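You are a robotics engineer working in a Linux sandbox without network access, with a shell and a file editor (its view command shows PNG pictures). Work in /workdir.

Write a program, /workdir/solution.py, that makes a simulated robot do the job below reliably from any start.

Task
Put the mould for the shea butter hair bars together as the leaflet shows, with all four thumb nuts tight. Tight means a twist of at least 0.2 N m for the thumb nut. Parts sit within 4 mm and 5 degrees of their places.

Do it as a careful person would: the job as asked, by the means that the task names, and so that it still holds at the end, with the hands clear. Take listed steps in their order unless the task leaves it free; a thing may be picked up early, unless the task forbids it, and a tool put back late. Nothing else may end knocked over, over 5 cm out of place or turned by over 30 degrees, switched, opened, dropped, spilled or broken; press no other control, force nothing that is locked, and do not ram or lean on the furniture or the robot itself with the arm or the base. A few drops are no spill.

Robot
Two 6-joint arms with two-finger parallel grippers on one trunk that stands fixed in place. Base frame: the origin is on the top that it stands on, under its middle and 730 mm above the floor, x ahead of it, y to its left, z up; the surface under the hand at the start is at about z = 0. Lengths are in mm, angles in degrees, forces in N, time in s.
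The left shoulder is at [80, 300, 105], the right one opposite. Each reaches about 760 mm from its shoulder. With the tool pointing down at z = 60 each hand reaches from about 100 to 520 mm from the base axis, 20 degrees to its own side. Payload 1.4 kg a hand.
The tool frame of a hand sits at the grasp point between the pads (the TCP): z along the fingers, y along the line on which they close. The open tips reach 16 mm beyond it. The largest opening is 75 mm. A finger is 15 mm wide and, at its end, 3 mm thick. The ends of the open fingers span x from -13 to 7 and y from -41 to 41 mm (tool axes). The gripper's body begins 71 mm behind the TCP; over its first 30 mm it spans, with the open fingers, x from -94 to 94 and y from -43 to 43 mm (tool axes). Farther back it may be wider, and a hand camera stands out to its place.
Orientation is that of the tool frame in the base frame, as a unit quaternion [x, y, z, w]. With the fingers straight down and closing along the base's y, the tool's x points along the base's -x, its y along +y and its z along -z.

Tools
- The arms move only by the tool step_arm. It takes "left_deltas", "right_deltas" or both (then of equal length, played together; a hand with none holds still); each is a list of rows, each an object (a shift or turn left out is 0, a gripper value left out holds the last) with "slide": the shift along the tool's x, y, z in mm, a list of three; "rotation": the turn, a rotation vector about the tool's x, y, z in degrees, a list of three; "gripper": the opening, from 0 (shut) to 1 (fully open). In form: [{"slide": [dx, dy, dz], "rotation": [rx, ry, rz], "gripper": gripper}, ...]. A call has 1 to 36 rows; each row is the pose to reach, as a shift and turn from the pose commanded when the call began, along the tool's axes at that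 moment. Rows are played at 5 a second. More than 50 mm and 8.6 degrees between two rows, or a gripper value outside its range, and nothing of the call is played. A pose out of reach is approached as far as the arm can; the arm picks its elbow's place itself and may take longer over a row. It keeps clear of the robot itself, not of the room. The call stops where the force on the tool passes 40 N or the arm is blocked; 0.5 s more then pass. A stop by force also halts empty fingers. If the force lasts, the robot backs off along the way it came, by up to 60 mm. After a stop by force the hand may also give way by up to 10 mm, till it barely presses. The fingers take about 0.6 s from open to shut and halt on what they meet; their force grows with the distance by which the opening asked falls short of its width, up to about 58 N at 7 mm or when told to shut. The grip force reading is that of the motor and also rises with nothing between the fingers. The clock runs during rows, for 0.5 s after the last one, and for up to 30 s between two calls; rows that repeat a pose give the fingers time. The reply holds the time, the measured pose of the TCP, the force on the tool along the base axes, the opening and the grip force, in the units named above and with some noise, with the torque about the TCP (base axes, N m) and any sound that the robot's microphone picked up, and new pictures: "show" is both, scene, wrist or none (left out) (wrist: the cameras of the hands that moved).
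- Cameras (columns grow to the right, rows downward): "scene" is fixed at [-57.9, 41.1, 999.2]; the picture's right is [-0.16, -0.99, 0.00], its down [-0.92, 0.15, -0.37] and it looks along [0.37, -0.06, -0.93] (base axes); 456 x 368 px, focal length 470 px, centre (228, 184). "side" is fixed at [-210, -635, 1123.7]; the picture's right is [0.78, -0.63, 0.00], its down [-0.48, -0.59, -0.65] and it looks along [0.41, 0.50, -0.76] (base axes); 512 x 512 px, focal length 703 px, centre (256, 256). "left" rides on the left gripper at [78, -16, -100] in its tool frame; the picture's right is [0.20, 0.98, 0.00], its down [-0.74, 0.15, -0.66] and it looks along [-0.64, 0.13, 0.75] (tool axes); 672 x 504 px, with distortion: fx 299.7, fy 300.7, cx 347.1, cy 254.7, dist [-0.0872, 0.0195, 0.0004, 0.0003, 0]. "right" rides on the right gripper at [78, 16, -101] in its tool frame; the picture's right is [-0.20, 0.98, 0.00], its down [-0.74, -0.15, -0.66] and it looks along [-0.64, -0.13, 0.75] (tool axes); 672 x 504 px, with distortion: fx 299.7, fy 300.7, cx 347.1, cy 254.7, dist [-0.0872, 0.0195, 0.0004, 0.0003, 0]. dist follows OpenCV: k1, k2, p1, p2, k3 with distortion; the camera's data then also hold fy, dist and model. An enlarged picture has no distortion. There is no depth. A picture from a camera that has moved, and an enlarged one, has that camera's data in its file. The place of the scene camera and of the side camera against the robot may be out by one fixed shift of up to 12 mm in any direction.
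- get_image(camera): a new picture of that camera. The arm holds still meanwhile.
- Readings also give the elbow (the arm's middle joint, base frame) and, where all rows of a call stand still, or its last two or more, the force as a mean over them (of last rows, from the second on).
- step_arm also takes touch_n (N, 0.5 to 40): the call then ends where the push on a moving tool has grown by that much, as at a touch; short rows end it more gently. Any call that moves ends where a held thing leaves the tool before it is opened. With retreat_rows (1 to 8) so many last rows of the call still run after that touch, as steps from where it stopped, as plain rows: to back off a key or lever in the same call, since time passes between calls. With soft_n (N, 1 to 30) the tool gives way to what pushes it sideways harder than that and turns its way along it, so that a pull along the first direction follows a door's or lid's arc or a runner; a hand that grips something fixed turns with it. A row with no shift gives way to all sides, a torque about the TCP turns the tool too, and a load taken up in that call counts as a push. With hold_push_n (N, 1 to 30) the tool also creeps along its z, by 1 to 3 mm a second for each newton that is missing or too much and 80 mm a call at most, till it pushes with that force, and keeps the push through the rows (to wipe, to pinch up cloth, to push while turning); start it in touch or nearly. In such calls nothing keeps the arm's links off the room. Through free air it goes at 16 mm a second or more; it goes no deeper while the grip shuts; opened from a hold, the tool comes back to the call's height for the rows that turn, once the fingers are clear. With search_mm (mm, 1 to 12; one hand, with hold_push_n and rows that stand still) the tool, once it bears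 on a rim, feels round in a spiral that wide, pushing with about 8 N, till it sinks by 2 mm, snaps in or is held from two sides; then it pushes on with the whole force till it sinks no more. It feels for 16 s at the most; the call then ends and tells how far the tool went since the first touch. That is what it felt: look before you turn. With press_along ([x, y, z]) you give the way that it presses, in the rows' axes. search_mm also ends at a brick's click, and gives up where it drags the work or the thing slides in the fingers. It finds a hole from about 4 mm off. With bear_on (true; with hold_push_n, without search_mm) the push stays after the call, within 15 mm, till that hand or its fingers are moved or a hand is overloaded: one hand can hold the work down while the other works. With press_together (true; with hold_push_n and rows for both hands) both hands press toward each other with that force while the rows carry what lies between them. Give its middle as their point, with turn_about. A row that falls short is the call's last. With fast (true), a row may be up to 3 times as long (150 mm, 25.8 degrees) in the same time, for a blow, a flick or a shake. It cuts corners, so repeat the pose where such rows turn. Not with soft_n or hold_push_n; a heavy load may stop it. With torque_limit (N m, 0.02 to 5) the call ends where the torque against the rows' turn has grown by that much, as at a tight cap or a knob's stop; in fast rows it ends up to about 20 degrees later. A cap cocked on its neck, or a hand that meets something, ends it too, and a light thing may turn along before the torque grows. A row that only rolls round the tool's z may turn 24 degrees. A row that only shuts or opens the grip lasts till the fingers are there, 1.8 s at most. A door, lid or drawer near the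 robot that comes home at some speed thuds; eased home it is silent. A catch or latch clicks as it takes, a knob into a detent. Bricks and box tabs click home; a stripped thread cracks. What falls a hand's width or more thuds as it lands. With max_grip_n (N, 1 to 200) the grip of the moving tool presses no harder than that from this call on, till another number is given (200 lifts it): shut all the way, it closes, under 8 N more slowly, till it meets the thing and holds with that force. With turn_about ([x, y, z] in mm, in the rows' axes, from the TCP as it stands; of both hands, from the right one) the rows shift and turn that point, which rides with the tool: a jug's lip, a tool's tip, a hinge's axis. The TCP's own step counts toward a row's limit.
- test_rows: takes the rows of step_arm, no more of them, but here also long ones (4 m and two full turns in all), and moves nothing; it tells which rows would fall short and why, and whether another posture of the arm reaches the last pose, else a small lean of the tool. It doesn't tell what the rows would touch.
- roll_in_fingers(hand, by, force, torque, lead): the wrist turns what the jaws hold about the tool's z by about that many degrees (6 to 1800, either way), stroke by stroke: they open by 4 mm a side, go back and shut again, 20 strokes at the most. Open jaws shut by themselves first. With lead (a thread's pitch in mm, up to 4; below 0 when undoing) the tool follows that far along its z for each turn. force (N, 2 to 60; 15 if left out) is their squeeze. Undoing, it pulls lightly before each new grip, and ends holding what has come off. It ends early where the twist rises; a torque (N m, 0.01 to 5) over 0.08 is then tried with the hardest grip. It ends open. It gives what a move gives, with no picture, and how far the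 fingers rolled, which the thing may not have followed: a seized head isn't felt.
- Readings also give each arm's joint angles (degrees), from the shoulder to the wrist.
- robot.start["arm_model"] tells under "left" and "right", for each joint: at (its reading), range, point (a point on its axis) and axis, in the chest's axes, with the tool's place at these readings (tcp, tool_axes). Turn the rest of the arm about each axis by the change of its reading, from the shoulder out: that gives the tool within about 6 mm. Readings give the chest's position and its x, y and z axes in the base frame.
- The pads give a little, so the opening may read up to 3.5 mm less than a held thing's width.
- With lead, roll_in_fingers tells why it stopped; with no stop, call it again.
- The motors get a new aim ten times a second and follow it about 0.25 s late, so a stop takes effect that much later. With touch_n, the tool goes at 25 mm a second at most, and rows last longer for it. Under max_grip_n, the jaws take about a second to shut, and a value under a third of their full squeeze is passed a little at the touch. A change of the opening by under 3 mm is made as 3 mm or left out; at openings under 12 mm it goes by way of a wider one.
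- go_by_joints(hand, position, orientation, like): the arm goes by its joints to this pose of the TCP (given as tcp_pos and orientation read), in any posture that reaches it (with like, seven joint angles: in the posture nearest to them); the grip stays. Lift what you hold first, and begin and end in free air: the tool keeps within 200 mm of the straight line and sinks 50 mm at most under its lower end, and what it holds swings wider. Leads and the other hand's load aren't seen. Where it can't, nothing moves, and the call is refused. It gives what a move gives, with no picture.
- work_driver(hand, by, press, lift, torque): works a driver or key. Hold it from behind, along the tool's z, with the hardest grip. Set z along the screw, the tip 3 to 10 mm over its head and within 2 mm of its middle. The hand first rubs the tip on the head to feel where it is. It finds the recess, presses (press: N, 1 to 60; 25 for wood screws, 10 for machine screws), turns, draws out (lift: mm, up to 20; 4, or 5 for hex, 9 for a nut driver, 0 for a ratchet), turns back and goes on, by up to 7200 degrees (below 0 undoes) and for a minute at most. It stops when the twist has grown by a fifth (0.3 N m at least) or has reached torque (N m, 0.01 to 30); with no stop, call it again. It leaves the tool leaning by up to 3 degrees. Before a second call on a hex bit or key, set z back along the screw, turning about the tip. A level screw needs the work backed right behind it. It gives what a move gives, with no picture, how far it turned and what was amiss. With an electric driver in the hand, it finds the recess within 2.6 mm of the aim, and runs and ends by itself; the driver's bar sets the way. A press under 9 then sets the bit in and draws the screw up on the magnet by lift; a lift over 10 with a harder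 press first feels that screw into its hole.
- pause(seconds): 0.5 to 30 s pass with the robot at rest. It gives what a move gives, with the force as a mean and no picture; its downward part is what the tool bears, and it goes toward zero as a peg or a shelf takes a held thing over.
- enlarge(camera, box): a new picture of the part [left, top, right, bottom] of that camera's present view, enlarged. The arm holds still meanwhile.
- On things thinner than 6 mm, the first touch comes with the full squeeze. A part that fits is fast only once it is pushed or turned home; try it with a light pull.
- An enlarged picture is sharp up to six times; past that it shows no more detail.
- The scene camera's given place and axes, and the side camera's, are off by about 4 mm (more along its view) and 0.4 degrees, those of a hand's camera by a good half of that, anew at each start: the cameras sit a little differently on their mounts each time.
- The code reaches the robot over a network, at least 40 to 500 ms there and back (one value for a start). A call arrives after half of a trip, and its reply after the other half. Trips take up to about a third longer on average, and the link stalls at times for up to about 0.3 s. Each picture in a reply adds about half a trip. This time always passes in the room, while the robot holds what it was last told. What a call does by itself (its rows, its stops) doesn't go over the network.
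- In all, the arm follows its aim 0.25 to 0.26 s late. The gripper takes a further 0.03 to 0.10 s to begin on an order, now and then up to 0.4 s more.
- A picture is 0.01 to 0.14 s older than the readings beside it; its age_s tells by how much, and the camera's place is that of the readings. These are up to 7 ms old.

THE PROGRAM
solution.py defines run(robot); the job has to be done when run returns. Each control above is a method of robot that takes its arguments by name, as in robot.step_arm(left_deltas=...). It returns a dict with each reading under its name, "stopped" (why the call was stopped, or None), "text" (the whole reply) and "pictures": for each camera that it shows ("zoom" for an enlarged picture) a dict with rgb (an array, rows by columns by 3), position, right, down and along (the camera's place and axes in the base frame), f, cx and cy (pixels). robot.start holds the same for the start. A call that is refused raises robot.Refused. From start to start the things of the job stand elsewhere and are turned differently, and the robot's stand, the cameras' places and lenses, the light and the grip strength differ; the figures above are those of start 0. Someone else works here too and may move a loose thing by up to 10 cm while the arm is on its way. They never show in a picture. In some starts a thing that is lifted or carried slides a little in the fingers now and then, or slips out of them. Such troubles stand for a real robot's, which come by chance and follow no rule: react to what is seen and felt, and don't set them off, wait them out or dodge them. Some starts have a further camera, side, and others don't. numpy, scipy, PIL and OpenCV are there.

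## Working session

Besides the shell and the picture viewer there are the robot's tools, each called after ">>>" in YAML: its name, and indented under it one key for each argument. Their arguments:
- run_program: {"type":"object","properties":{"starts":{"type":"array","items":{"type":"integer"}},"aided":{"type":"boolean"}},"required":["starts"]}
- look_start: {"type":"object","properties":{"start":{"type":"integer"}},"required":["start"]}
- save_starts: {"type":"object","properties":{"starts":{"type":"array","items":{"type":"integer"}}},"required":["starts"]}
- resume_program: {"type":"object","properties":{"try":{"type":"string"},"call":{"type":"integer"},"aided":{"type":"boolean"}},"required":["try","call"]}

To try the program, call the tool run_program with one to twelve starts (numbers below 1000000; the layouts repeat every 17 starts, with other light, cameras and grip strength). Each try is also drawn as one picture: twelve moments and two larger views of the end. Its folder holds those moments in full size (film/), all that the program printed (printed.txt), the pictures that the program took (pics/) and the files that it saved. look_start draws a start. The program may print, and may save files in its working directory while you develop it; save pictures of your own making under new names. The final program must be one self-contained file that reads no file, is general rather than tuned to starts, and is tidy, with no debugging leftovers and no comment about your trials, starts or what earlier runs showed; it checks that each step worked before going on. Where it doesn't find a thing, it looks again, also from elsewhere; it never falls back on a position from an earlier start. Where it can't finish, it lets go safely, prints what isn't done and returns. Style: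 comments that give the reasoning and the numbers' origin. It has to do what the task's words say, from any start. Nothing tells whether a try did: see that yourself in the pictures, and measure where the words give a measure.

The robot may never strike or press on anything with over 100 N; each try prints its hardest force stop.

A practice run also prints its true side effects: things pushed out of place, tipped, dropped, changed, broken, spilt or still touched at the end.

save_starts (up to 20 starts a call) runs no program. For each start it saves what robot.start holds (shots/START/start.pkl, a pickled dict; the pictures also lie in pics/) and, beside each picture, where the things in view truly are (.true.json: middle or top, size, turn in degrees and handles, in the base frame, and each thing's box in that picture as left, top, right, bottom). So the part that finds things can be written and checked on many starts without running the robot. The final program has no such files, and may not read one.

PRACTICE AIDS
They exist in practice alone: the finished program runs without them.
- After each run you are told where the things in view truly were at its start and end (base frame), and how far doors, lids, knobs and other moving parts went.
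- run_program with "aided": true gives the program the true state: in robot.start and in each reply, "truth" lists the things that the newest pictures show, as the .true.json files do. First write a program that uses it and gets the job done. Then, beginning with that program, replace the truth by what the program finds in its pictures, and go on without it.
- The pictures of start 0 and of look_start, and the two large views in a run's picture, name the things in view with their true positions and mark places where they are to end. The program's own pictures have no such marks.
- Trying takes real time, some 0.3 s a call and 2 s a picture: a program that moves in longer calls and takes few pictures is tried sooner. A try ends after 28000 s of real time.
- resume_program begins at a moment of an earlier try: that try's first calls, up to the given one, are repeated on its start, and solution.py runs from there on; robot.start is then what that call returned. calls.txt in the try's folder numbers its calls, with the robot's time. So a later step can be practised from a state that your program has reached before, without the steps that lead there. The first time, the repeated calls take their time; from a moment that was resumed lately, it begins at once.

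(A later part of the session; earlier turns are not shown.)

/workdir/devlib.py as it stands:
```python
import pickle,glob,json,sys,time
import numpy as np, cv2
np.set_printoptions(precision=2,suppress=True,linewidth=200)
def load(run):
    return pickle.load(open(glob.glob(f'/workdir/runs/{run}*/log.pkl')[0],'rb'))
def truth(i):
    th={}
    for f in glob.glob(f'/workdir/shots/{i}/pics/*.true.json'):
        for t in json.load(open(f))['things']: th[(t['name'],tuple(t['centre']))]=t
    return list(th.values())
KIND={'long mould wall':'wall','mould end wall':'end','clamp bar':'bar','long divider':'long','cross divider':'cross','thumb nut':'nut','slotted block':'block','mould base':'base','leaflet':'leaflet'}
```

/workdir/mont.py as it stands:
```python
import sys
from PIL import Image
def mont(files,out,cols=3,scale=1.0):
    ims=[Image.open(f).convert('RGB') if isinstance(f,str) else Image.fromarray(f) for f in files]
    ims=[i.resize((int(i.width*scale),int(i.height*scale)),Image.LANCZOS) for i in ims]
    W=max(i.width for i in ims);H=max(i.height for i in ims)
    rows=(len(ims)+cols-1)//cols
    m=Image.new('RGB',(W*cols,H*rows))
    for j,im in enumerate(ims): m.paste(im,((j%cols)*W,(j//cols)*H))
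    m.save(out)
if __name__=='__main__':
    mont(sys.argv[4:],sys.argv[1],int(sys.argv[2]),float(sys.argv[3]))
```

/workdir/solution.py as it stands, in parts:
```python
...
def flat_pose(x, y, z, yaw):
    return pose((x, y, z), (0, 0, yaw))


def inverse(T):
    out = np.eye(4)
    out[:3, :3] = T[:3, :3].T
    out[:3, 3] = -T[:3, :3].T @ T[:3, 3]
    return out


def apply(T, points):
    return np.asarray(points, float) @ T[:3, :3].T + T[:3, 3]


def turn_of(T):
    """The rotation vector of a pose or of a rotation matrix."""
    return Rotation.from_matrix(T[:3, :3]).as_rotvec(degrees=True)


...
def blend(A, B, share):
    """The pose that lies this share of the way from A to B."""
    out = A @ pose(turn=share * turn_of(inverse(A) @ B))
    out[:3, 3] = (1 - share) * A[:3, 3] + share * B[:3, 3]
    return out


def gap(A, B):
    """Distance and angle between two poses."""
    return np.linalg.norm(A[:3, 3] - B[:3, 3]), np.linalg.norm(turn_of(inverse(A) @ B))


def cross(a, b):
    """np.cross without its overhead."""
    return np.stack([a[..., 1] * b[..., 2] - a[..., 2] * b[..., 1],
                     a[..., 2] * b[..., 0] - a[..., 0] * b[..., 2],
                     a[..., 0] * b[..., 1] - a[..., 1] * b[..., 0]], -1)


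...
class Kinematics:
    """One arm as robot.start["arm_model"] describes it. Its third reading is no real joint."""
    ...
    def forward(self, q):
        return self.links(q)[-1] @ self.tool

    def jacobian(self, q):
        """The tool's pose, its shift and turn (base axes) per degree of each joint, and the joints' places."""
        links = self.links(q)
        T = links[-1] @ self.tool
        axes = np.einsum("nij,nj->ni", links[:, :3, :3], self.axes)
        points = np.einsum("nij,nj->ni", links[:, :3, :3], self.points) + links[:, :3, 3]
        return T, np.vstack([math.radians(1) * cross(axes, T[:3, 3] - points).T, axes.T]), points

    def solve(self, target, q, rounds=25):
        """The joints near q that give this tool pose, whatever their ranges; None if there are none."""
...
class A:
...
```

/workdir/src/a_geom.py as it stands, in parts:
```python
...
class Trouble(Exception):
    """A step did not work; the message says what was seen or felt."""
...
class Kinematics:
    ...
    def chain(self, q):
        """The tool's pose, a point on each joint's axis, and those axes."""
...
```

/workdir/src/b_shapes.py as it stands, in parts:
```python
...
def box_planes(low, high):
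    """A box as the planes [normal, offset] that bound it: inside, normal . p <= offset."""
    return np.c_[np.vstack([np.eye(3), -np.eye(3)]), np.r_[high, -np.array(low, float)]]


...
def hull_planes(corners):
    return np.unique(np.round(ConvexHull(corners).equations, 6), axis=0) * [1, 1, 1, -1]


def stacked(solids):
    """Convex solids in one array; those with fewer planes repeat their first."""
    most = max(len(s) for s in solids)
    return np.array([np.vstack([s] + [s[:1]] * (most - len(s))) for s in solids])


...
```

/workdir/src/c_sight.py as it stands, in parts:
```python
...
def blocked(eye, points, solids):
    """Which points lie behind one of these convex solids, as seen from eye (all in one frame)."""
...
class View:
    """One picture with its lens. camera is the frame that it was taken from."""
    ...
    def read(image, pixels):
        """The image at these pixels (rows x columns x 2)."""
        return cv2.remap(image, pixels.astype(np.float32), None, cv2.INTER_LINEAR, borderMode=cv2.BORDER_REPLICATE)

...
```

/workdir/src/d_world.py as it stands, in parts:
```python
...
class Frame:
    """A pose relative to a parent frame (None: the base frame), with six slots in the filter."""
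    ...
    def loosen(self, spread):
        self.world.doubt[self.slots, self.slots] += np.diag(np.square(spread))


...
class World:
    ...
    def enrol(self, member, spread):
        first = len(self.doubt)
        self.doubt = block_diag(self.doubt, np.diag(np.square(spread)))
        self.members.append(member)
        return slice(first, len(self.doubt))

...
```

```bash
cd /workdir && cat > src/e_arm.py <<'E'


# ----------------------------------------------------------------------------------------------
# One arm: where it truly is, the room that it takes, and how to move it in spite of its friction.
# ----------------------------------------------------------------------------------------------
FULLY_OPEN = 75.0
FINGER_TIP = 16.0
# A finger's cross-section, measured on pictures: tool z, least x, greatest x, thickness.
FINGER = np.array([(16, -8, 7, 3), (-12, -24, 9, 8), (-54, -55, 9.5, 24), (-70, -75, 10, 25)])


def finger_balls():
    """Balls (x, y, z, radius) that fill the finger at +y when the hand is shut."""
    balls = []
    for z in (14.3, 10, 5, -1, -8, -17, -28, -42, -59):
        low, high, thick = [np.interp(-z, -FINGER[:, 0], FINGER[:, i]) for i in (1, 2, 3)]
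        balls += [(x, thick / 2, z, thick / 2) for x in np.linspace(low + thick / 2, high - thick / 2, 4)]
    return np.array(balls)


def finger_solids(side):
    """A finger for the hand's own camera, 2 mm larger all round, as that is how far the camera may sit off."""
    levels = [[(x, side * y, z + 2 * (z > 0)) for x in (low - 2, high + 2) for y in (-1, thick + 2)]
              for z, low, high, thick in FINGER]
    return stacked([hull_planes(levels[0] + levels[1]), hull_planes(levels[1] + levels[2] + levels[3])])


FINGER_BALLS, FINGER_SOLIDS = finger_balls(), {side: finger_solids(side) for side in (-1, 1)}
# The gripper's body from 71 mm behind the TCP, its camera, and the motor on the roll axis at x = -44.
BODY_BALLS = np.array([(x, y, -91, 22) for x in (-72, -40, -8) for y in (-60, -20, 20, 60)]
                      + [(x, y, -108, 26) for x in (35, 78) for y in (-16, 16)] + [(-44, 0, -135, 45)], float)
BODY_SOLID = box_planes((-94, -80, -140), (13, 80, -61))[None]


def hand_balls(opening):
    finger = FINGER_BALLS + (0, opening / 2, 0, 0)
    return np.vstack([finger, finger * (1, -1, 1, 1), BODY_BALLS])


# A joint's true angle is its reading plus four terms: an offset, a sag per 300 mm of lever arm, and a give and a
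# play under the motor's pull. The guesses and spreads come from comparing the readings with the hand's pictures.
JOINT_ERRORS = np.array([[0] * 6, [0] * 6, [-0.1, -0.03, -0.04, -0.1, -0.1, -0.03], [-0.14, 0, 0, -0.03, -0.06, -0.03]])
JOINT_SPREADS = np.array([[1, 1.2, 1.2, 2.2, 2.2, 2.5], [0, 0.6, 0.6, 1.5, 1.5, 1],
                          [0.05, 0.02, 0.03, 0.05, 0.05, 0.04], [0.07, 0.01, 0.01, 0.05, 0.06, 0.05]])
UNEXPLAINED = np.array([0.8, 0.8, 0.8, 0.2, 0.2, 0.2])    # what those terms leave; it changes over some 150 mm
# A moving joint trails its aim by a friction band that widens with the load; apart from that it hangs off its aim
# by a bias. Per joint: band, band per 300 mm of lever arm, bias, bias per 300 mm. They are learnt as the arm moves.
TRAIL = np.array([[0.4, 0, 0, 0], [0.6, 1.1, 0, 0], [0.5, 0.7, 0, 0], [1.0, 0.3, 0, 0], [1.0, 0.3, 0, 0], [0.85, 0, 0, 0]])


class Arm:
    """A member of the filter like a frame: its slots hold the joints' errors, and the tool's frame rides on it."""

    def __init__(self, robot, world, name):
        self.robot, self.world, self.name = robot, world, name
        self.kinematics = Kinematics(robot.start["arm_model"][name], np.array(robot.start["chest position"]))
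        self.errors, self.slots = JOINT_ERRORS, world.enrol(self, JOINT_SPREADS.ravel())
        self.trail, self.trail_doubt = TRAIL.copy(), np.tile(np.diag([0.3, 0.3, 0.3, 0.3]) ** 2, (6, 1, 1))
        self.aim, self.aim_known, self.held = self.kinematics.zero, False, None
        self.note(robot.start)
        self.tool = Frame(world, self, np.eye(4), UNEXPLAINED)
        mount = inverse(self.read_pose) @ camera_pose(robot.start["pictures"][name])
        self.camera = Frame(world, self.tool, mount, [1.5, 1.5, 1.5, 0.25, 0.25, 0.25])
        world.arms.append(self)

    # Where it is
    def note(self, reply):
        """Takes in the readings. The TCP's is finer (0.1 mm) than the joints' (0.04 degrees), so both are used."""
        self.reply, self.opening = reply, reply[self.name + "_width"]
        position = np.array(reply[self.name + "_tcp_pos"])
        turn = Rotation.from_quat(reply[self.name + "_orientation"]).as_rotvec(degrees=True)
        self.read_pose = pose(position, turn)
        q = np.array(reply[self.name + "_joint angles"])[Kinematics.REAL]
        J = self.kinematics.jacobian(q, position)[:3]
        miss = position - self.kinematics.forward(q)[:3, 3]
        self.reading = q + J.T @ np.linalg.solve(J @ J.T + (0.1 / 0.04) ** 2 * np.eye(3), miss)
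        lead = np.clip(self.aim - self.reading, -5, 5)
        self.terms = np.array([np.ones(6), self.levers(q), lead, np.tanh(lead / 0.25)])
        self.correct(self.errors, np.zeros(self.errors.size))

    def levers(self, q):
        """The lever arm of the hand's weight about each joint, in units of 300 mm."""
        T, points, axes = self.kinematics.chain(q)
        weight = T[..., :3, :3] @ (-30, 0, -100) + T[..., :3, 3]
        return -cross(axes, weight[..., None, :] - points)[..., 2] / 300

    def state(self):
        return self.errors

    def correct(self, errors, by):
        self.errors = errors + by.reshape(errors.shape)
        self.q = self.reading + (self.errors * self.terms).sum(0)
        self.flange = self.kinematics.forward(self.q)

    def pose(self):
        return self.flange

    def motion(self):
        G = np.zeros((6, len(self.world.doubt)))
        J = self.kinematics.jacobian(self.q, np.zeros(3)) * np.c_[[1, 1, 1] + [math.radians(1)] * 3]
        G[:, self.slots] = np.hstack([J * term for term in self.terms])
        return G

    def posture(self, T):
        """The true joint angles for a tool pose, or for a stack of them."""
        return self.kinematics.solve(T @ inverse(self.tool.local))

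    def tool_at(self, q):
        return self.kinematics.forward(q) @ self.tool.local

    def as_read(self, q):
        return q - self.errors[0] - self.errors[1] * self.levers(q)

    def leeway(self, q):
        """Degrees to the nearest end of a joint's range; -99 out of reach. A nearly straight elbow counts as one."""
        q = self.as_read(q)
        low = np.maximum(self.kinematics.low, [-180, -180, 28, -180, 0, -180])
        return np.nan_to_num(np.minimum(q - low, self.kinematics.high - q).min(-1), nan=-99)

    def balls(self, q, opening, extra=np.zeros((0, 4))):
        """Centres and radii of balls that fill the hand, further balls in the tool's frame, and the arm's links."""
        T, points, _ = self.kinematics.chain(q)
        hand = np.vstack([hand_balls(opening), extra])
        shares = np.array([0.25, 0.5, 0.75, 1])[:, None]
        links = [points[..., i:i + 1, :] * (1 - shares) + points[..., i + 1:i + 2, :] * shares for i in (1, 2, 3)]
        centres = np.concatenate([apply(T @ self.tool.local, hand[:, :3])] + links + [points[..., 5:, :]], -2)
        return centres, np.r_[hand[:, 3], np.full(13, 48.0)]

    def hides(self, camera, points):
        eye = camera.pose()[:3, 3]
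        rays = (points - eye) / np.linalg.norm(points - eye, axis=1)[:, None]
        if camera is not self.camera:
            centres, radii = self.balls(self.q, self.opening)
            along = rays @ (centres - eye).T
            return ((along > 0) & (along < np.linalg.norm(points - eye, axis=1)[:, None] + radii)
                    & (((centres - eye) ** 2).sum(1) - along ** 2 < (radii + 4) ** 2)).any(1)
        back = inverse(self.tool.pose())
        eye, far = apply(back, eye), apply(back, eye + 400 * rays)
        out = blocked(eye, far, BODY_SOLID)
        for side, solids in FINGER_SOLIDS.items():
            jaw = np.array([0, side * self.opening / 2, 0])
            out |= blocked(eye - jaw, far - jaw, solids)
        return out

    def view(self):
        return View(self.robot.get_image(camera=self.name)["pictures"][self.name], self.camera)

    # How it moves
    def moved(self, reply, way):
        """Takes in a reply after a way of so many mm. What the model leaves unexplained fades and is drawn anew."""
        self.note(reply)
        kept, slots = math.exp(-way / 150), self.tool.slots
        self.tool.local = blend(np.eye(4), self.tool.local, kept)
        self.world.doubt[slots, :] *= kept
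        self.world.doubt[:, slots] *= kept
        self.tool.loosen(UNEXPLAINED * math.sqrt(1.12 - kept ** 2))
        TRACE("move", self)  # DBG

    def regain(self):
        """Rows count from the commanded pose, which no reading tells. go_by_joints sets it to a known one."""
        if not self.aim_known:
            aim = self.within_range(self.reading)
            T = self.kinematics.forward(aim)
            reply = self.robot.go_by_joints(hand=self.name, position=T[:3, 3].tolist(),
                                            orientation=Rotation.from_matrix(T[:3, :3]).as_quat().tolist())
            self.aim, self.aim_known = aim, True
            self.moved(reply, 5)

    def within_range(self, aims):
        """The robot cuts an aim off about a degree before the end of a joint's range."""
        return np.clip(aims, self.kinematics.low + 1.4, self.kinematics.high - 1.4)

    def play(self, aims, opening=None, **options):
        """Sends the motors through these aims, a row each, with rows put between where a step would be refused."""
        rows = [self.aim]
        for aim in self.within_range(np.array(aims)):
            distance, angle = gap(self.kinematics.forward(rows[-1]), self.kinematics.forward(aim))
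            rows += list(np.linspace(rows[-1], aim, 2 + int(max(distance / 47, angle / 8.1)))[1:])
        for first in range(1, len(rows), 36):
            part = np.array(rows[first - 1:first + 36])
            poses = self.kinematics.forward(part)
            steps = inverse(poses[0]) @ poses[1:]
            grip = {} if opening is None else {"gripper": min(1.0, opening / FULLY_OPEN)}
            deltas = [{"slide": step[:3, 3].tolist(), "rotation": turn.tolist(), **grip}
                      for step, turn in zip(steps, turn_of(steps))]
            reply = self.robot.step_arm(**{self.name + "_deltas": deltas}, **options)
            distance, angle = gap(poses[0], poses[-1])
            self.aim = part[-1]
            if reply["stopped"] or "short" in reply["text"]:
                self.interrupted(reply, distance + 2 * angle)
                raise Trouble(f"the {self.name} arm stopped: {reply['stopped'] or 'it fell short'}")
            self.moved(reply, distance + 2 * angle)

    def interrupted(self, reply, way):
        """After a call that ended by itself, the aim is about where the arm is."""
        self.aim, self.aim_known = np.array(reply[self.name + "_joint angles"])[Kinematics.REAL], False
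        self.moved(reply, way)

    def trail_terms(self, q, senses):
        levers = self.levers(q)
        return np.stack([senses, senses * np.abs(levers), np.ones_like(levers), levers], -1)

    def aims_for(self, q, senses):
        """The aims at which the joints, moving in these senses (0: at rest), come to be at q."""
        return self.as_read(q) + (self.trail_terms(q, senses) * self.trail).sum(-1)

    def follow(self, path, opening=None, free=True):
        """Goes through these postures, a row each. Every moving joint is aimed ahead by its friction band; at the
        end the aims go back to the middle of the bands, where friction holds the joints still."""
        path = np.vstack([self.q, path])
        steps = np.diff(path, axis=0)
        senses = np.sign(steps) * (np.abs(steps) > 0.02 * np.abs(steps).max(1)[:, None]) * (np.abs(steps).sum(0) > 0.12)
        aims = self.aims_for(path[1:], senses)
        self.play([self.aims_for(path[0], 0.8 * senses[0]), *aims, aims[-1], self.aims_for(path[-1], np.zeros(6))], opening)
        last_run = (steps * np.cumprod((senses == senses[-1])[::-1], axis=0)[::-1]).sum(0)
        TRACE("follow", self, path[-1], senses[-1], last_run)  # DBG
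        if free:
            terms, misses = self.trail_terms(path[-1], senses[-1]), path[-1] - self.q
            for j in np.flatnonzero((np.abs(last_run) > 0.8) & (senses[-1] != 0) & (np.abs(misses) < 1.5)
                                    & (self.within_range(aims[-1]) == aims[-1])):
                doubt = self.trail_doubt[j] + 0.03 ** 2 * np.eye(4)
                gain = doubt @ terms[j] / (terms[j] @ doubt @ terms[j] + 0.15 ** 2)    # joints stop 0.15 degrees apart
                self.trail[j] += gain * misses[j]
                self.trail_doubt[j] = doubt - np.outer(gain, terms[j] @ doubt)

    def go(self, postures, step=36.0, opening=None, free=True):
        """Goes by the joints through these postures, step mm (or a sixth as many degrees) a row, and eases to a stop."""
        path = [self.q]
        for i, q in enumerate(postures):
            distance, angle = gap(self.tool_at(path[-1]), self.tool_at(q))
            rows = max(distance, 5 * angle, 6 * np.abs(q - path[-1]).max()) / step
            shares = np.linspace(0, 1, 2 + int(rows))[1:]
            if i == len(postures) - 1:
                shares = np.r_[shares[:-1], 1 - np.array([0.45, 0.15, 0]) * shares[0]]
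            path += list(path[-1] + shares[:, None] * (q - path[-1]))
        self.follow(path[1:], opening, free)

    def straight(self, T, step=12.0, opening=None, free=True):
        start = self.tool.pose()
        shares = np.linspace(0, 1, 2 + int(gap(start, T)[0] / step))[1:]
        postures = self.posture(np.array([blend(start, T, share) for share in shares]))
        if np.isnan(postures).any():
            raise Trouble(f"out of the {self.name} arm's reach")
        self.go(postures, 1.05 * step, opening, free)

    def grip(self, opening):
        self.play([self.aim] * 4, opening)

    def drawn_in(self, bearing, radius=240.0, height=190.0):
        """A posture with the hand close to the arm's base and high enough to carry any part over all others."""
        turned = flat_pose(*self.kinematics.base, 0, bearing)
        return self.kinematics.solve(turned @ pose((radius, 0, height), (0, 162, 0)))


def camera_pose(picture):
    return pose(picture["position"], turn_of(np.c_[picture["right"], picture["down"], picture["along"]]))
E
cat > dev_head.py <<'E'
import pickle, os, time
LOG=[]
np.set_printoptions(precision=2,suppress=True,linewidth=200)
def TRACE(tag,*a):
    if tag in('move','follow'):
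        s=a[0]; LOG.append((tag,s.name,s.reply['time_s'],s.reading.copy(),s.aim.copy(),s.q.copy(),s.reply[s.name+'_contact_force'],s.reply[s.name+'_moment'])+a[1:])
    else: LOG.append((tag,)+a)
def save(): pickle.dump(LOG,open('log.pkl','wb'))
E
cat > exp4.py <<'E'
def tiles(robot,cam,n=2):
    h,w=robot.start['pictures'][cam]['rgb'].shape[:2]
    ps=[[robot.enlarge(camera=cam,box=[j*w//n,i*h//n,(j+1)*w//n,(i+1)*h//n])['pictures']['zoom'] for j in range(n)] for i in range(n)]
    return {**ps[0][0],'rgb':np.vstack([np.hstack([p['rgb'] for p in row]) for row in ps])}
def run(robot):
  try:
    W=World(); A=[Arm(robot,W,h) for h in('left','right')]
    for a,s in zip(A,(1,-1)):
        a.regain(); b=a.q[0]*a.kinematics.signs[0]; mid=a.drawn_in(b); mid[5]=a.q[5]
        a.go([mid,a.drawn_in(s*140)])
    TRACE('scene',tiles(robot,'scene'),[a.reply for a in A])
    for a,s in zip(A,(1,-1)): a.go([a.drawn_in(s*140,400)])
    TRACE('scene',tiles(robot,'scene'),[a.reply for a in A])
    a=A[0]; rng=np.random.default_rng(int(robot.start['left_tcp_pos'][0]*10)); a.go([a.drawn_in(140),a.drawn_in(20)])
    for k in range(6):
        T=flat_pose(60,300,0,rng.uniform(-30,60))@pose((rng.uniform(220,330),0,130))@pose(turn=(0,0,rng.uniform(-70,70)))@pose(turn=(0,180,0))
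        a.go([a.posture(T)])
        for mode in rng.permutation(['direct','back','dither','kick']):
            d=np.r_[0,0,0,rng.uniform(-.6,.6,3)]; q0=a.q.copy(); q=q0+d; s=np.sign(d); z=np.zeros(6)
            if mode=='direct': a.play([a.aims_for(q,s)]*2+[a.aims_for(q,z)])
            if mode=='back': a.play([a.aims_for(q-1.0*s,-s)]*2+[a.aims_for(q-x*s,s) for x in(.7,.35,0,0)]+[a.aims_for(q,z)])
            if mode=='dither': a.play([a.aims_for(q,s*x*(-1)**i) for i,x in enumerate([1.7,1.5,1.35,1.2,1.1,1.0,.9,.8]) for _ in range(1)]+[a.aims_for(q,z)])
            if mode=='kick': a.play([a.aims_for(q,s*x*(-1)**i) for i,x in enumerate([1.5,1.3,1.15,1.0,.85]) for _ in range(2)]+[a.aims_for(q,z)])
            TRACE('nudge',str(mode),d,a.q-q0)
        q0=a.q.copy(); T0=a.tool.pose(); a.go([q0+[0,2,0,0,0,0]],5); TRACE('j2',a.q-q0,a.tool.pose()[:3,3]-T0[:3,3])
    TRACE('trail',a.trail)
  finally: save()
E
cat > build.sh <<'E'
#!/bin/bash
# usage: build.sh file...   (dev build)
cd /workdir; cat src/a_*.py dev_head.py src/[b-z]_*.py "$@" > solution.py; python3 -m py_compile solution.py && echo built $(wc -l < solution.py)
E
chmod +x build.sh; ./build.sh exp4.py; cat > t7.py <<'E'
from devlib import *
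exec(open('solution.py').read())
class R: pass
for i in range(17):
    R.start=pickle.load(open(f'shots/{i}/start.pkl','rb')); W=World()
    for h in('left','right'):
        a=Arm(R,W,h)
        if i==0: print(a.posture(a.tool.pose())-a.q, a.drawn_in(140),a.drawn_in(140,400),a.levers(a.q))
        print(a.read_pose[:3,3].round(),a.q[[0,5]].round(),end=' ')
    print()
E
python3 t7.py
```

```text
built 1074
[ 0. -0.  0.  0.  0. -0.] [-140.01  -12.04   99.95   74.08   90.     -0.01] [-140.01   24.87   58.6    78.53   90.     -0.01] [ 0.    1.16  0.79 -0.05  0.01 -0.  ]
[400. 291. 116.] [1. 1.] [-0. -0.  0.  0. -0.  0.] [140.01 -12.03  99.93  74.1   90.     0.01] [140.01  24.88  58.55  78.56  90.     0.01] [-0.    1.17  0.79 -0.05  0.   -0.  ]
[ 400. -293.  122.] [1. 1.] 
[401. 293. 116.] [1. 1.] [ 399. -293.  123.] [1. 1.] 
[400. 292. 115.] [1. 1.] [ 400. -292.  122.] [1. 1.] 
[399. 292. 115.] [1. 1.] [ 399. -293.  123.] [1. 1.] 
[223. 615. 108.] [-57. -55.] [ 400. -293.  123.] [1. 1.] 
[400. 292. 118.] [1. 1.] [ 399. -293.  122.] [0. 1.] 
[400. 292. 116.] [1. 1.] [ 400. -294.  123.] [1. 1.] 
[401. 293. 116.] [1. 1.] [ 399. -293.  122.] [1. 1.] 
[398. 292. 120.] [1. 1.] [ 229. -499.  126.] [-43. -42.] 
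[ 85. 643. 110.] [-79. -77.] [ 400. -294.  123.] [0. 1.] 
[399. 292. 115.] [1. 1.] [ 399. -292.  122.] [1. 1.] 
[399. 292. 116.] [1. 1.] [ 400. -293.  123.] [0. 1.] 
[188. 629. 109.] [-62. -61.] [ 400. -294.  122.] [1. 1.] 
[188. 630. 108.] [-62. -61.] [ 399. -294.  122.] [1. 1.] 
[399. 293. 115.] [1. 1.] [ 400. -293.  122.] [1. 1.] 
[399. 292. 106.] [1. 1.] [ 400. -293.  122.] [0. 1.] 
[189. 631. 108.] [-62. -61.] [ 400. -293.  123.] [0. 1.] 
```

>>> run_program:
  starts: [0,1,2,4,8,9]

```text
start 0: the program ran to its end; ended at 126 s after 51 calls; force stops 0; side effects: none; picture: runs/007_start0/film.png
truly, at the start (base frame, mm): long mould wall middle [338.0, 268.0, 23.0], turned 92.0 degrees; mould end wall middle [361.0, -300.0, 28.0], turned -114.0 degrees; clamp bar middle [133.0, -36.0, 7.0], turned 103.0 degrees; long mould wall middle [398.0, 288.0, 23.0], turned 88.0 degrees; mould end wall middle [394.0, -314.0, 28.0], turned -114.0 degrees; clamp bar middle [192.0, 126.0, 7.0], turned -89.0 degrees; long divider middle [427.0, -329.0, 27.0], turned -114.0 degrees; cross divider middle [262.0, -256.0, 35.0], turned -114.0 degrees; cross divider middle [295.0, -271.0, 35.0], turned -114.0 degrees; cross divider middle [328.0, -285.0, 35.0], turned -114.0 degrees; thumb nut middle [92.0, 75.0, 8.0], turned -82.0 degrees; thumb nut middle [225.0, 357.0, 8.0], turned 3.0 degrees; thumb nut middle [450.0, 322.0, 8.0], turned -56.0 degrees; thumb nut middle [244.0, 305.0, 8.0], turned 145.0 degrees; slotted block middle [345.0, -293.0, 8.0], turned -24.0 degrees; small hair roller middle [385.0, -531.0, 31.0], turned -180.0 degrees
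truly, at the end (base frame, mm): long mould wall middle [338.0, 268.0, 23.0], turned 92.0 degrees; mould end wall middle [361.0, -300.0, 28.0], turned -114.0 degrees; clamp bar middle [133.0, -36.0, 7.0], turned 103.0 degrees; long mould wall middle [398.0, 288.0, 23.0], turned 88.0 degrees; mould end wall middle [394.0, -314.0, 28.0], turned -114.0 degrees; clamp bar middle [192.0, 126.0, 7.0], turned -89.0 degrees; long divider middle [427.0, -329.0, 27.0], turned -114.0 degrees; cross divider middle [262.0, -256.0, 35.0], turned -114.0 degrees; cross divider middle [295.0, -271.0, 35.0], turned -114.0 degrees; cross divider middle [328.0, -285.0, 35.0], turned -114.0 degrees; thumb nut middle [92.0, 75.0, 8.0], turned -82.0 degrees; thumb nut middle [225.0, 357.0, 8.0], turned 3.0 degrees; thumb nut middle [450.0, 322.0, 8.0], turned -56.0 degrees; thumb nut middle [244.0, 305.0, 8.0], turned 145.0 degrees; folded grey t-shirt middle [234.0, 639.0, 13.0], turned -89.0 degrees; folded pink t-shirt middle [226.0, 643.0, -8.0], turned -91.0 degrees

start 1: the program ran to its end; ended at 125 s after 51 calls; force stops 0; side effects: none; picture: runs/007_start1/film.png
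truly, at the start (base frame, mm): long mould wall middle [503.0, 545.0, 23.0], turned 175.0 degrees; mould end wall middle [251.0, -97.0, 28.0], turned -99.0 degrees; clamp bar middle [132.0, 143.0, 7.0], turned 160.0 degrees; long mould wall middle [436.0, 286.0, 23.0], turned 97.0 degrees; mould end wall middle [287.0, -103.0, 28.0], turned -99.0 degrees; clamp bar middle [242.0, 380.0, 7.0], turned 37.0 degrees; long divider middle [322.0, -109.0, 27.0], turned -99.0 degrees; cross divider middle [144.0, -80.0, 35.0], turned -99.0 degrees; cross divider middle [180.0, -86.0, 35.0], turned -99.0 degrees; cross divider middle [216.0, -92.0, 35.0], turned -99.0 degrees; thumb nut middle [437.0, 481.0, 8.0], turned 97.0 degrees; thumb nut middle [141.0, 529.0, 8.0], turned -178.0 degrees; thumb nut middle [280.0, 618.0, 8.0], turned -147.0 degrees; thumb nut middle [176.0, 237.0, 8.0], turned 81.0 degrees; small hair roller middle [385.0, -331.0, 31.0], turned -180.0 degrees; large hair roller middle [319.0, -331.0, 31.0], turned -180.0 degrees
truly, at the end (base frame, mm): long mould wall middle [503.0, 545.0, 23.0], turned 175.0 degrees; mould end wall middle [251.0, -97.0, 28.0], turned -99.0 degrees; clamp bar middle [132.0, 143.0, 7.0], turned 160.0 degrees; long mould wall middle [436.0, 286.0, 23.0], turned 97.0 degrees; mould end wall middle [287.0, -103.0, 28.0], turned -99.0 degrees; clamp bar middle [242.0, 380.0, 7.0], turned 37.0 degrees; long divider middle [322.0, -109.0, 27.0], turned -99.0 degrees; cross divider middle [144.0, -80.0, 35.0], turned -99.0 degrees; cross divider middle [180.0, -86.0, 35.0], turned -99.0 degrees; cross divider middle [216.0, -92.0, 35.0], turned -99.0 degrees; thumb nut middle [437.0, 481.0, 8.0], turned 97.0 degrees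; thumb nut middle [141.0, 529.0, 8.0], turned -178.0 degrees; thumb nut middle [280.0, 618.0, 8.0], turned -147.0 degrees; thumb nut middle [176.0, 237.0, 8.0], turned 81.0 degrees; mould base middle [301.0, 180.0, 40.0], turned -90.0 degrees; leaflet middle [593.0, 171.0, 133.0], turned -90.0 degrees

start 2: the program ran to its end; ended at 130 s after 51 calls; force stops 0; side effects: none; picture: runs/007_start2/film.png
truly, at the start (base frame, mm): long mould wall middle [446.0, 715.0, 23.0], turned 81.0 degrees; mould end wall middle [257.0, 99.0, 28.0], turned -92.0 degrees; clamp bar middle [192.0, 757.0, 7.0], turned 161.0 degrees; long mould wall middle [185.0, 592.0, 23.0], turned -1.0 degrees; mould end wall middle [293.0, 98.0, 28.0], turned -92.0 degrees; clamp bar middle [141.0, 522.0, 7.0], turned 165.0 degrees; long divider middle [329.0, 97.0, 27.0], turned -92.0 degrees; cross divider middle [149.0, 102.0, 35.0], turned -92.0 degrees; cross divider middle [185.0, 101.0, 35.0], turned -92.0 degrees; cross divider middle [221.0, 100.0, 35.0], turned -92.0 degrees; thumb nut middle [185.0, 391.0, 8.0], turned -126.0 degrees; thumb nut middle [16.0, 736.0, 8.0], turned -3.0 degrees; thumb nut middle [374.0, 693.0, 8.0], turned 116.0 degrees; thumb nut middle [296.0, 812.0, 8.0], turned -65.0 degrees; medium hair roller middle [385.0, -267.0, 31.0], turned -180.0 degrees; small hair roller middle [385.0, -335.0, 31.0], turned -180.0 degrees
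truly, at the end (base frame, mm): long mould wall middle [446.0, 715.0, 23.0], turned 81.0 degrees; mould end wall middle [257.0, 99.0, 28.0], turned -92.0 degrees; clamp bar middle [192.0, 757.0, 7.0], turned 161.0 degrees; long mould wall middle [185.0, 592.0, 23.0], turned -1.0 degrees; mould end wall middle [293.0, 98.0, 28.0], turned -92.0 degrees; clamp bar middle [141.0, 522.0, 7.0], turned 165.0 degrees; long divider middle [329.0, 97.0, 27.0], turned -92.0 degrees; cross divider middle [149.0, 102.0, 35.0], turned -92.0 degrees; cross divider middle [185.0, 101.0, 35.0], turned -92.0 degrees; cross divider middle [221.0, 100.0, 35.0], turned -92.0 degrees; thumb nut middle [185.0, 391.0, 8.0], turned -126.0 degrees; thumb nut middle [16.0, 736.0, 8.0], turned -3.0 degrees; thumb nut middle [374.0, 693.0, 8.0], turned 116.0 degrees; thumb nut middle [296.0, 812.0, 8.0], turned -65.0 degrees; mould base middle [301.0, 380.0, 40.0], turned -90.0 degrees; leaflet middle [575.0, 353.0, 133.0], turned -83.0 degrees

start 4: the program ran to its end; ended at 140 s after 51 calls; force stops 0; side effects: none; picture: runs/007_start4/film.png
truly, at the start (base frame, mm): long mould wall middle [362.0, 452.0, 23.0], turned 81.0 degrees; mould end wall middle [279.0, -114.0, 28.0], turned -67.0 degrees; clamp bar middle [539.0, 485.0, 7.0], turned 79.0 degrees; long mould wall middle [431.0, 143.0, 23.0], turned -76.0 degrees; mould end wall middle [312.0, -99.0, 28.0], turned -67.0 degrees; clamp bar middle [296.0, 420.0, 7.0], turned -89.0 degrees; long divider middle [345.0, -85.0, 27.0], turned -67.0 degrees; cross divider middle [179.0, -156.0, 35.0], turned -67.0 degrees; cross divider middle [213.0, -142.0, 35.0], turned -67.0 degrees; cross divider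 middle [246.0, -128.0, 35.0], turned -67.0 degrees; thumb nut middle [165.0, 441.0, 8.0], turned -130.0 degrees; thumb nut middle [67.0, 424.0, 8.0], turned -21.0 degrees; thumb nut middle [131.0, 184.0, 8.0], turned -83.0 degrees; thumb nut middle [26.0, 564.0, 8.0], turned -157.0 degrees; small hair roller middle [385.0, -331.0, 31.0], turned -180.0 degrees; large hair roller middle [319.0, -331.0, 31.0], turned -180.0 degrees
truly, at the end (base frame, mm): long mould wall middle [362.0, 452.0, 23.0], turned 81.0 degrees; mould end wall middle [279.0, -114.0, 28.0], turned -67.0 degrees; clamp bar middle [539.0, 485.0, 7.0], turned 79.0 degrees; long mould wall middle [431.0, 143.0, 23.0], turned -76.0 degrees; mould end wall middle [312.0, -99.0, 28.0], turned -67.0 degrees; clamp bar middle [296.0, 420.0, 7.0], turned -89.0 degrees; long divider middle [345.0, -85.0, 27.0], turned -67.0 degrees; cross divider middle [179.0, -156.0, 35.0], turned -67.0 degrees; cross divider middle [213.0, -142.0, 35.0], turned -67.0 degrees; cross divider middle [246.0, -128.0, 35.0], turned -67.0 degrees; thumb nut middle [165.0, 441.0, 8.0], turned -130.0 degrees; thumb nut middle [67.0, 424.0, 8.0], turned -21.0 degrees; thumb nut middle [131.0, 184.0, 8.0], turned -83.0 degrees; thumb nut middle [26.0, 564.0, 8.0], turned -157.0 degrees; mould base middle [301.0, 180.0, 40.0], turned -90.0 degrees; leaflet middle [593.0, 171.0, 133.0], turned -89.0 degrees

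start 8: the program ran to its end; ended at 117 s after 51 calls; force stops 0; side effects: none; picture: runs/007_start8/film.png
truly, at the start (base frame, mm): long mould wall middle [354.0, 129.0, 23.0], turned -95.0 degrees; mould end wall middle [303.0, -425.0, 28.0], turned -104.0 degrees; clamp bar middle [283.0, 83.0, 7.0], turned 84.0 degrees; long mould wall middle [403.0, 193.0, 23.0], turned 91.0 degrees; mould end wall middle [338.0, -433.0, 28.0], turned -104.0 degrees; clamp bar middle [134.0, 106.0, 7.0], turned -20.0 degrees; long divider middle [373.0, -442.0, 27.0], turned -104.0 degrees; cross divider middle [199.0, -399.0, 35.0], turned -104.0 degrees; cross divider middle [234.0, -408.0, 35.0], turned -104.0 degrees; cross divider middle [268.0, -416.0, 35.0], turned -104.0 degrees; thumb nut middle [189.0, 7.0, 8.0], turned 100.0 degrees; thumb nut middle [519.0, 208.0, 8.0], turned 4.0 degrees; thumb nut middle [343.0, 291.0, 8.0], turned 62.0 degrees; thumb nut middle [134.0, 31.0, 8.0], turned 120.0 degrees; medium hair roller middle [253.0, -631.0, 31.0], turned -180.0 degrees; slotted block middle [286.0, -420.0, 8.0], turned -14.0 degrees
truly, at the end (base frame, mm): long mould wall middle [354.0, 129.0, 23.0], turned -95.0 degrees; mould end wall middle [303.0, -425.0, 28.0], turned -104.0 degrees; clamp bar middle [283.0, 83.0, 7.0], turned 84.0 degrees; long mould wall middle [403.0, 193.0, 23.0], turned 91.0 degrees; mould end wall middle [338.0, -433.0, 28.0], turned -104.0 degrees; clamp bar middle [134.0, 106.0, 7.0], turned -20.0 degrees; long divider middle [373.0, -442.0, 27.0], turned -104.0 degrees; cross divider middle [199.0, -399.0, 35.0], turned -104.0 degrees; cross divider middle [234.0, -408.0, 35.0], turned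 -104.0 degrees; cross divider middle [268.0, -416.0, 35.0], turned -104.0 degrees; thumb nut middle [189.0, 7.0, 8.0], turned 100.0 degrees; thumb nut middle [519.0, 208.0, 8.0], turned 4.0 degrees; thumb nut middle [343.0, 291.0, 8.0], turned 62.0 degrees; thumb nut middle [134.0, 31.0, 8.0], turned 120.0 degrees; folded grey t-shirt middle [234.0, 539.0, 13.0], turned -89.0 degrees; folded pink t-shirt middle [226.0, 543.0, -8.0], turned -91.0 degrees

start 9: the program ran to its end; ended at 117 s after 51 calls; force stops 0; side effects: none; picture: runs/007_start9/film.png
truly, at the start (base frame, mm): long mould wall middle [195.0, 760.0, 23.0], turned 6.0 degrees; mould end wall middle [346.0, 5.0, 28.0], turned -86.0 degrees; clamp bar middle [384.0, 483.0, 7.0], turned 79.0 degrees; long mould wall middle [157.0, 422.0, 23.0], turned -103.0 degrees; mould end wall middle [382.0, 8.0, 28.0], turned -86.0 degrees; clamp bar middle [459.0, 496.0, 7.0], turned 96.0 degrees; long divider middle [418.0, 10.0, 27.0], turned -86.0 degrees; cross divider middle [238.0, -3.0, 35.0], turned -86.0 degrees; cross divider middle [274.0, 0.0, 35.0], turned -86.0 degrees; cross divider middle [310.0, 3.0, 35.0], turned -86.0 degrees; thumb nut middle [243.0, 615.0, 8.0], turned 111.0 degrees; thumb nut middle [80.0, 508.0, 8.0], turned 164.0 degrees; thumb nut middle [143.0, 581.0, 8.0], turned -179.0 degrees; thumb nut middle [368.0, 599.0, 8.0], turned 108.0 degrees; large hair roller middle [385.0, -299.0, 31.0], turned 180.0 degrees; small hair roller middle [385.0, -231.0, 31.0], turned -180.0 degrees
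truly, at the end (base frame, mm): long mould wall middle [195.0, 760.0, 23.0], turned 6.0 degrees; mould end wall middle [346.0, 5.0, 28.0], turned -86.0 degrees; clamp bar middle [384.0, 483.0, 7.0], turned 79.0 degrees; long mould wall middle [157.0, 422.0, 23.0], turned -103.0 degrees; mould end wall middle [382.0, 8.0, 28.0], turned -86.0 degrees; clamp bar middle [459.0, 496.0, 7.0], turned 96.0 degrees; long divider middle [418.0, 10.0, 27.0], turned -86.0 degrees; cross divider middle [238.0, -3.0, 35.0], turned -86.0 degrees; cross divider middle [274.0, 0.0, 35.0], turned -86.0 degrees; cross divider middle [310.0, 3.0, 35.0], turned -86.0 degrees; thumb nut middle [243.0, 615.0, 8.0], turned 111.0 degrees; thumb nut middle [80.0, 508.0, 8.0], turned 164.0 degrees; thumb nut middle [143.0, 581.0, 8.0], turned -179.0 degrees; thumb nut middle [368.0, 599.0, 8.0], turned 108.0 degrees; mould base middle [301.0, 280.0, 40.0], turned -90.0 degrees; leaflet middle [598.0, 293.0, 133.0], turned -91.0 degrees
```

```bash
cd /workdir && cat > t8.py <<'E'
from devlib import *
from mont import mont
N={};F=[];ims=[]
for d in sorted(glob.glob('runs/007_*')):
    L=pickle.load(open(d+'/log.pkl','rb'))
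    for x in L:
        if x[0]=='nudge': N.setdefault(x[1],[]).append(np.r_[x[3][:3],(x[3]-x[2])[3:]*np.sign(x[2][3:])])
        if x[0]=='follow': F.append(np.where(abs(x[10])>.8,(x[5]-x[8])*x[9],np.nan))
        if x[0]=='scene' and len(ims)<2: ims.append(x[1]['rgb'])
    print(d[9:],'band',L[-1][1][:,0],L[-1][1][:,1],'bias',L[-1][1][:,2])
    print('   j2',np.array([x[2] for x in L if x[0]=='j2']).T.round(1).tolist())
for k,v in N.items(): print(k,np.mean(v,0),np.std(v,0))
F=np.array(F);print(np.nanmean(F,0),np.nanstd(F,0)); print(F[:22])
mont(ims,'v/a.png',2)
E
python3 t8.py
```

```text
start0 band [0.7  0.43 0.52 1.12 1.   1.  ] [0.   1.12 0.71 0.33 0.3  0.  ] bias [-0.02 -0.12 -0.14 -0.03  0.    0.02]
   j2 [[-0.1, -0.0, 0.1, 0.0, -0.1, 0.4], [0.6, 0.1, 0.4, 1.0, 0.8, -0.2], [-6.4, -9.0, -8.6, -7.9, -7.9, -6.7]]
start1 band [0.65 0.48 0.36 1.38 0.99 1.2 ] [0.   0.94 0.62 0.33 0.3  0.  ] bias [-0.05 -0.02 -0.06  0.09  0.01 -0.11]
   j2 [[0.5, 0.6, -0.0, 0.4, 0.2, 0.5], [0.3, -0.8, 0.0, 0.6, 0.1, 0.1], [-7.7, -7.6, -7.6, -9.0, -8.8, -9.0]]
start2 band [0.86 0.43 0.52 1.41 1.   0.8 ] [ 0.    1.08  0.79  0.34  0.3  -0.  ] bias [ 0.08 -0.3  -0.05  0.04  0.    0.03]
   j2 [[0.0, -0.2, -0.2, 0.1, 0.7, 0.1], [-0.0, -0.3, 0.8, 0.4, -0.0, 0.5], [-11.0, -9.3, -10.9, -9.8, -10.4, -11.4]]
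start4 band [0.61 0.14 0.53 1.34 1.04 1.21] [0.   1.25 0.8  0.37 0.3  0.  ] bias [ 0.12 -0.34 -0.2   0.23  0.04  0.  ]
   j2 [[-0.2, 0.9, 0.2, 0.3, 0.1, 0.5], [-0.4, 0.0, 0.9, 0.0, 0.1, -0.7], [-7.5, -7.3, -8.2, -9.1, -6.6, -11.7]]
start8 band [0.72 0.49 0.42 1.07 1.   1.15] [0.   1.04 0.8  0.39 0.3  0.  ] bias [ 0.05 -0.14 -0.06 -0.01  0.   -0.03]
   j2 [[0.2, 0.0, 0.1, 0.2, 0.6, 0.6], [0.2, -1.5, -0.3, 0.6, -0.5, -0.0], [-9.1, -9.2, -11.5, -7.7, -9.3, -10.7]]
start9 band [0.63 0.63 0.58 1.33 1.12 1.1 ] [ 0.    0.67  0.56  0.24  0.3  -0.  ] bias [-0.02  0.17 -0.16 -0.01  0.12 -0.07]
   j2 [[0.3, 0.3, 0.7, 1.1, -0.4, -0.5], [-0.1, 0.4, -0.1, -0.8, 1.0, 0.9], [-6.3, -7.5, -8.2, -7.1, -6.9, -9.0]]
kick [ 0.   -0.   -0.02 -0.02 -0.01  0.01] [0.13 0.03 0.04 0.18 0.12 0.18]
dither [-0.04 -0.01 -0.01 -0.19 -0.3  -0.07] [0.13 0.04 0.04 0.19 0.18 0.14]
back [ 0.03 -0.   -0.   -0.16 -0.33  0.04] [0.11 0.04 0.03 0.25 0.14 0.18]
direct [-0.01 -0.   -0.01 -0.13 -0.2  -0.02] [0.13 0.03 0.03 0.16 0.17 0.15]
[-0.11  0.09 -0.02 -0.17 -0.08 -0.06] [0.29 0.29 0.37 0.35 0.11 0.22]
[[-0.55   nan   nan   nan   nan  0.  ]
 [-0.42   nan   nan   nan   nan -0.  ]
 [  nan  0.55 -0.12 -0.15   nan   nan]
 [  nan  0.37 -0.58 -1.01   nan   nan]
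 [-0.48   nan   nan   nan   nan   nan]
 [ 0.11  0.27 -0.02  0.26   nan -0.12]
 [  nan -0.28   nan   nan   nan   nan]
 [ 0.35 -0.13 -0.11 -0.23   nan -0.11]
 [  nan -0.07   nan   nan   nan   nan]
 [ 0.29 -0.01  0.53  0.01   nan -0.13]
 [  nan -0.14   nan   nan   nan   nan]
 [-0.02  0.1  -0.24 -0.31   nan -0.08]
 [  nan  0.14   nan   nan   nan   nan]
 [-0.07  0.17 -0.18   nan   nan -0.02]
 [  nan -0.08   nan   nan   nan   nan]
 [  nan -0.04  0.06   nan   nan  0.05]
 [  nan -0.4    nan   nan   nan   nan]
 [-0.04   nan   nan   nan   nan -0.  ]
 [-0.27   nan   nan   nan   nan -0.  ]
 [  nan  0.61 -0.03 -0.53   nan   nan]
 [  nan  0.52 -0.35 -0.24   nan   nan]
 [ 0.03   nan   nan   nan   nan   nan]]
```

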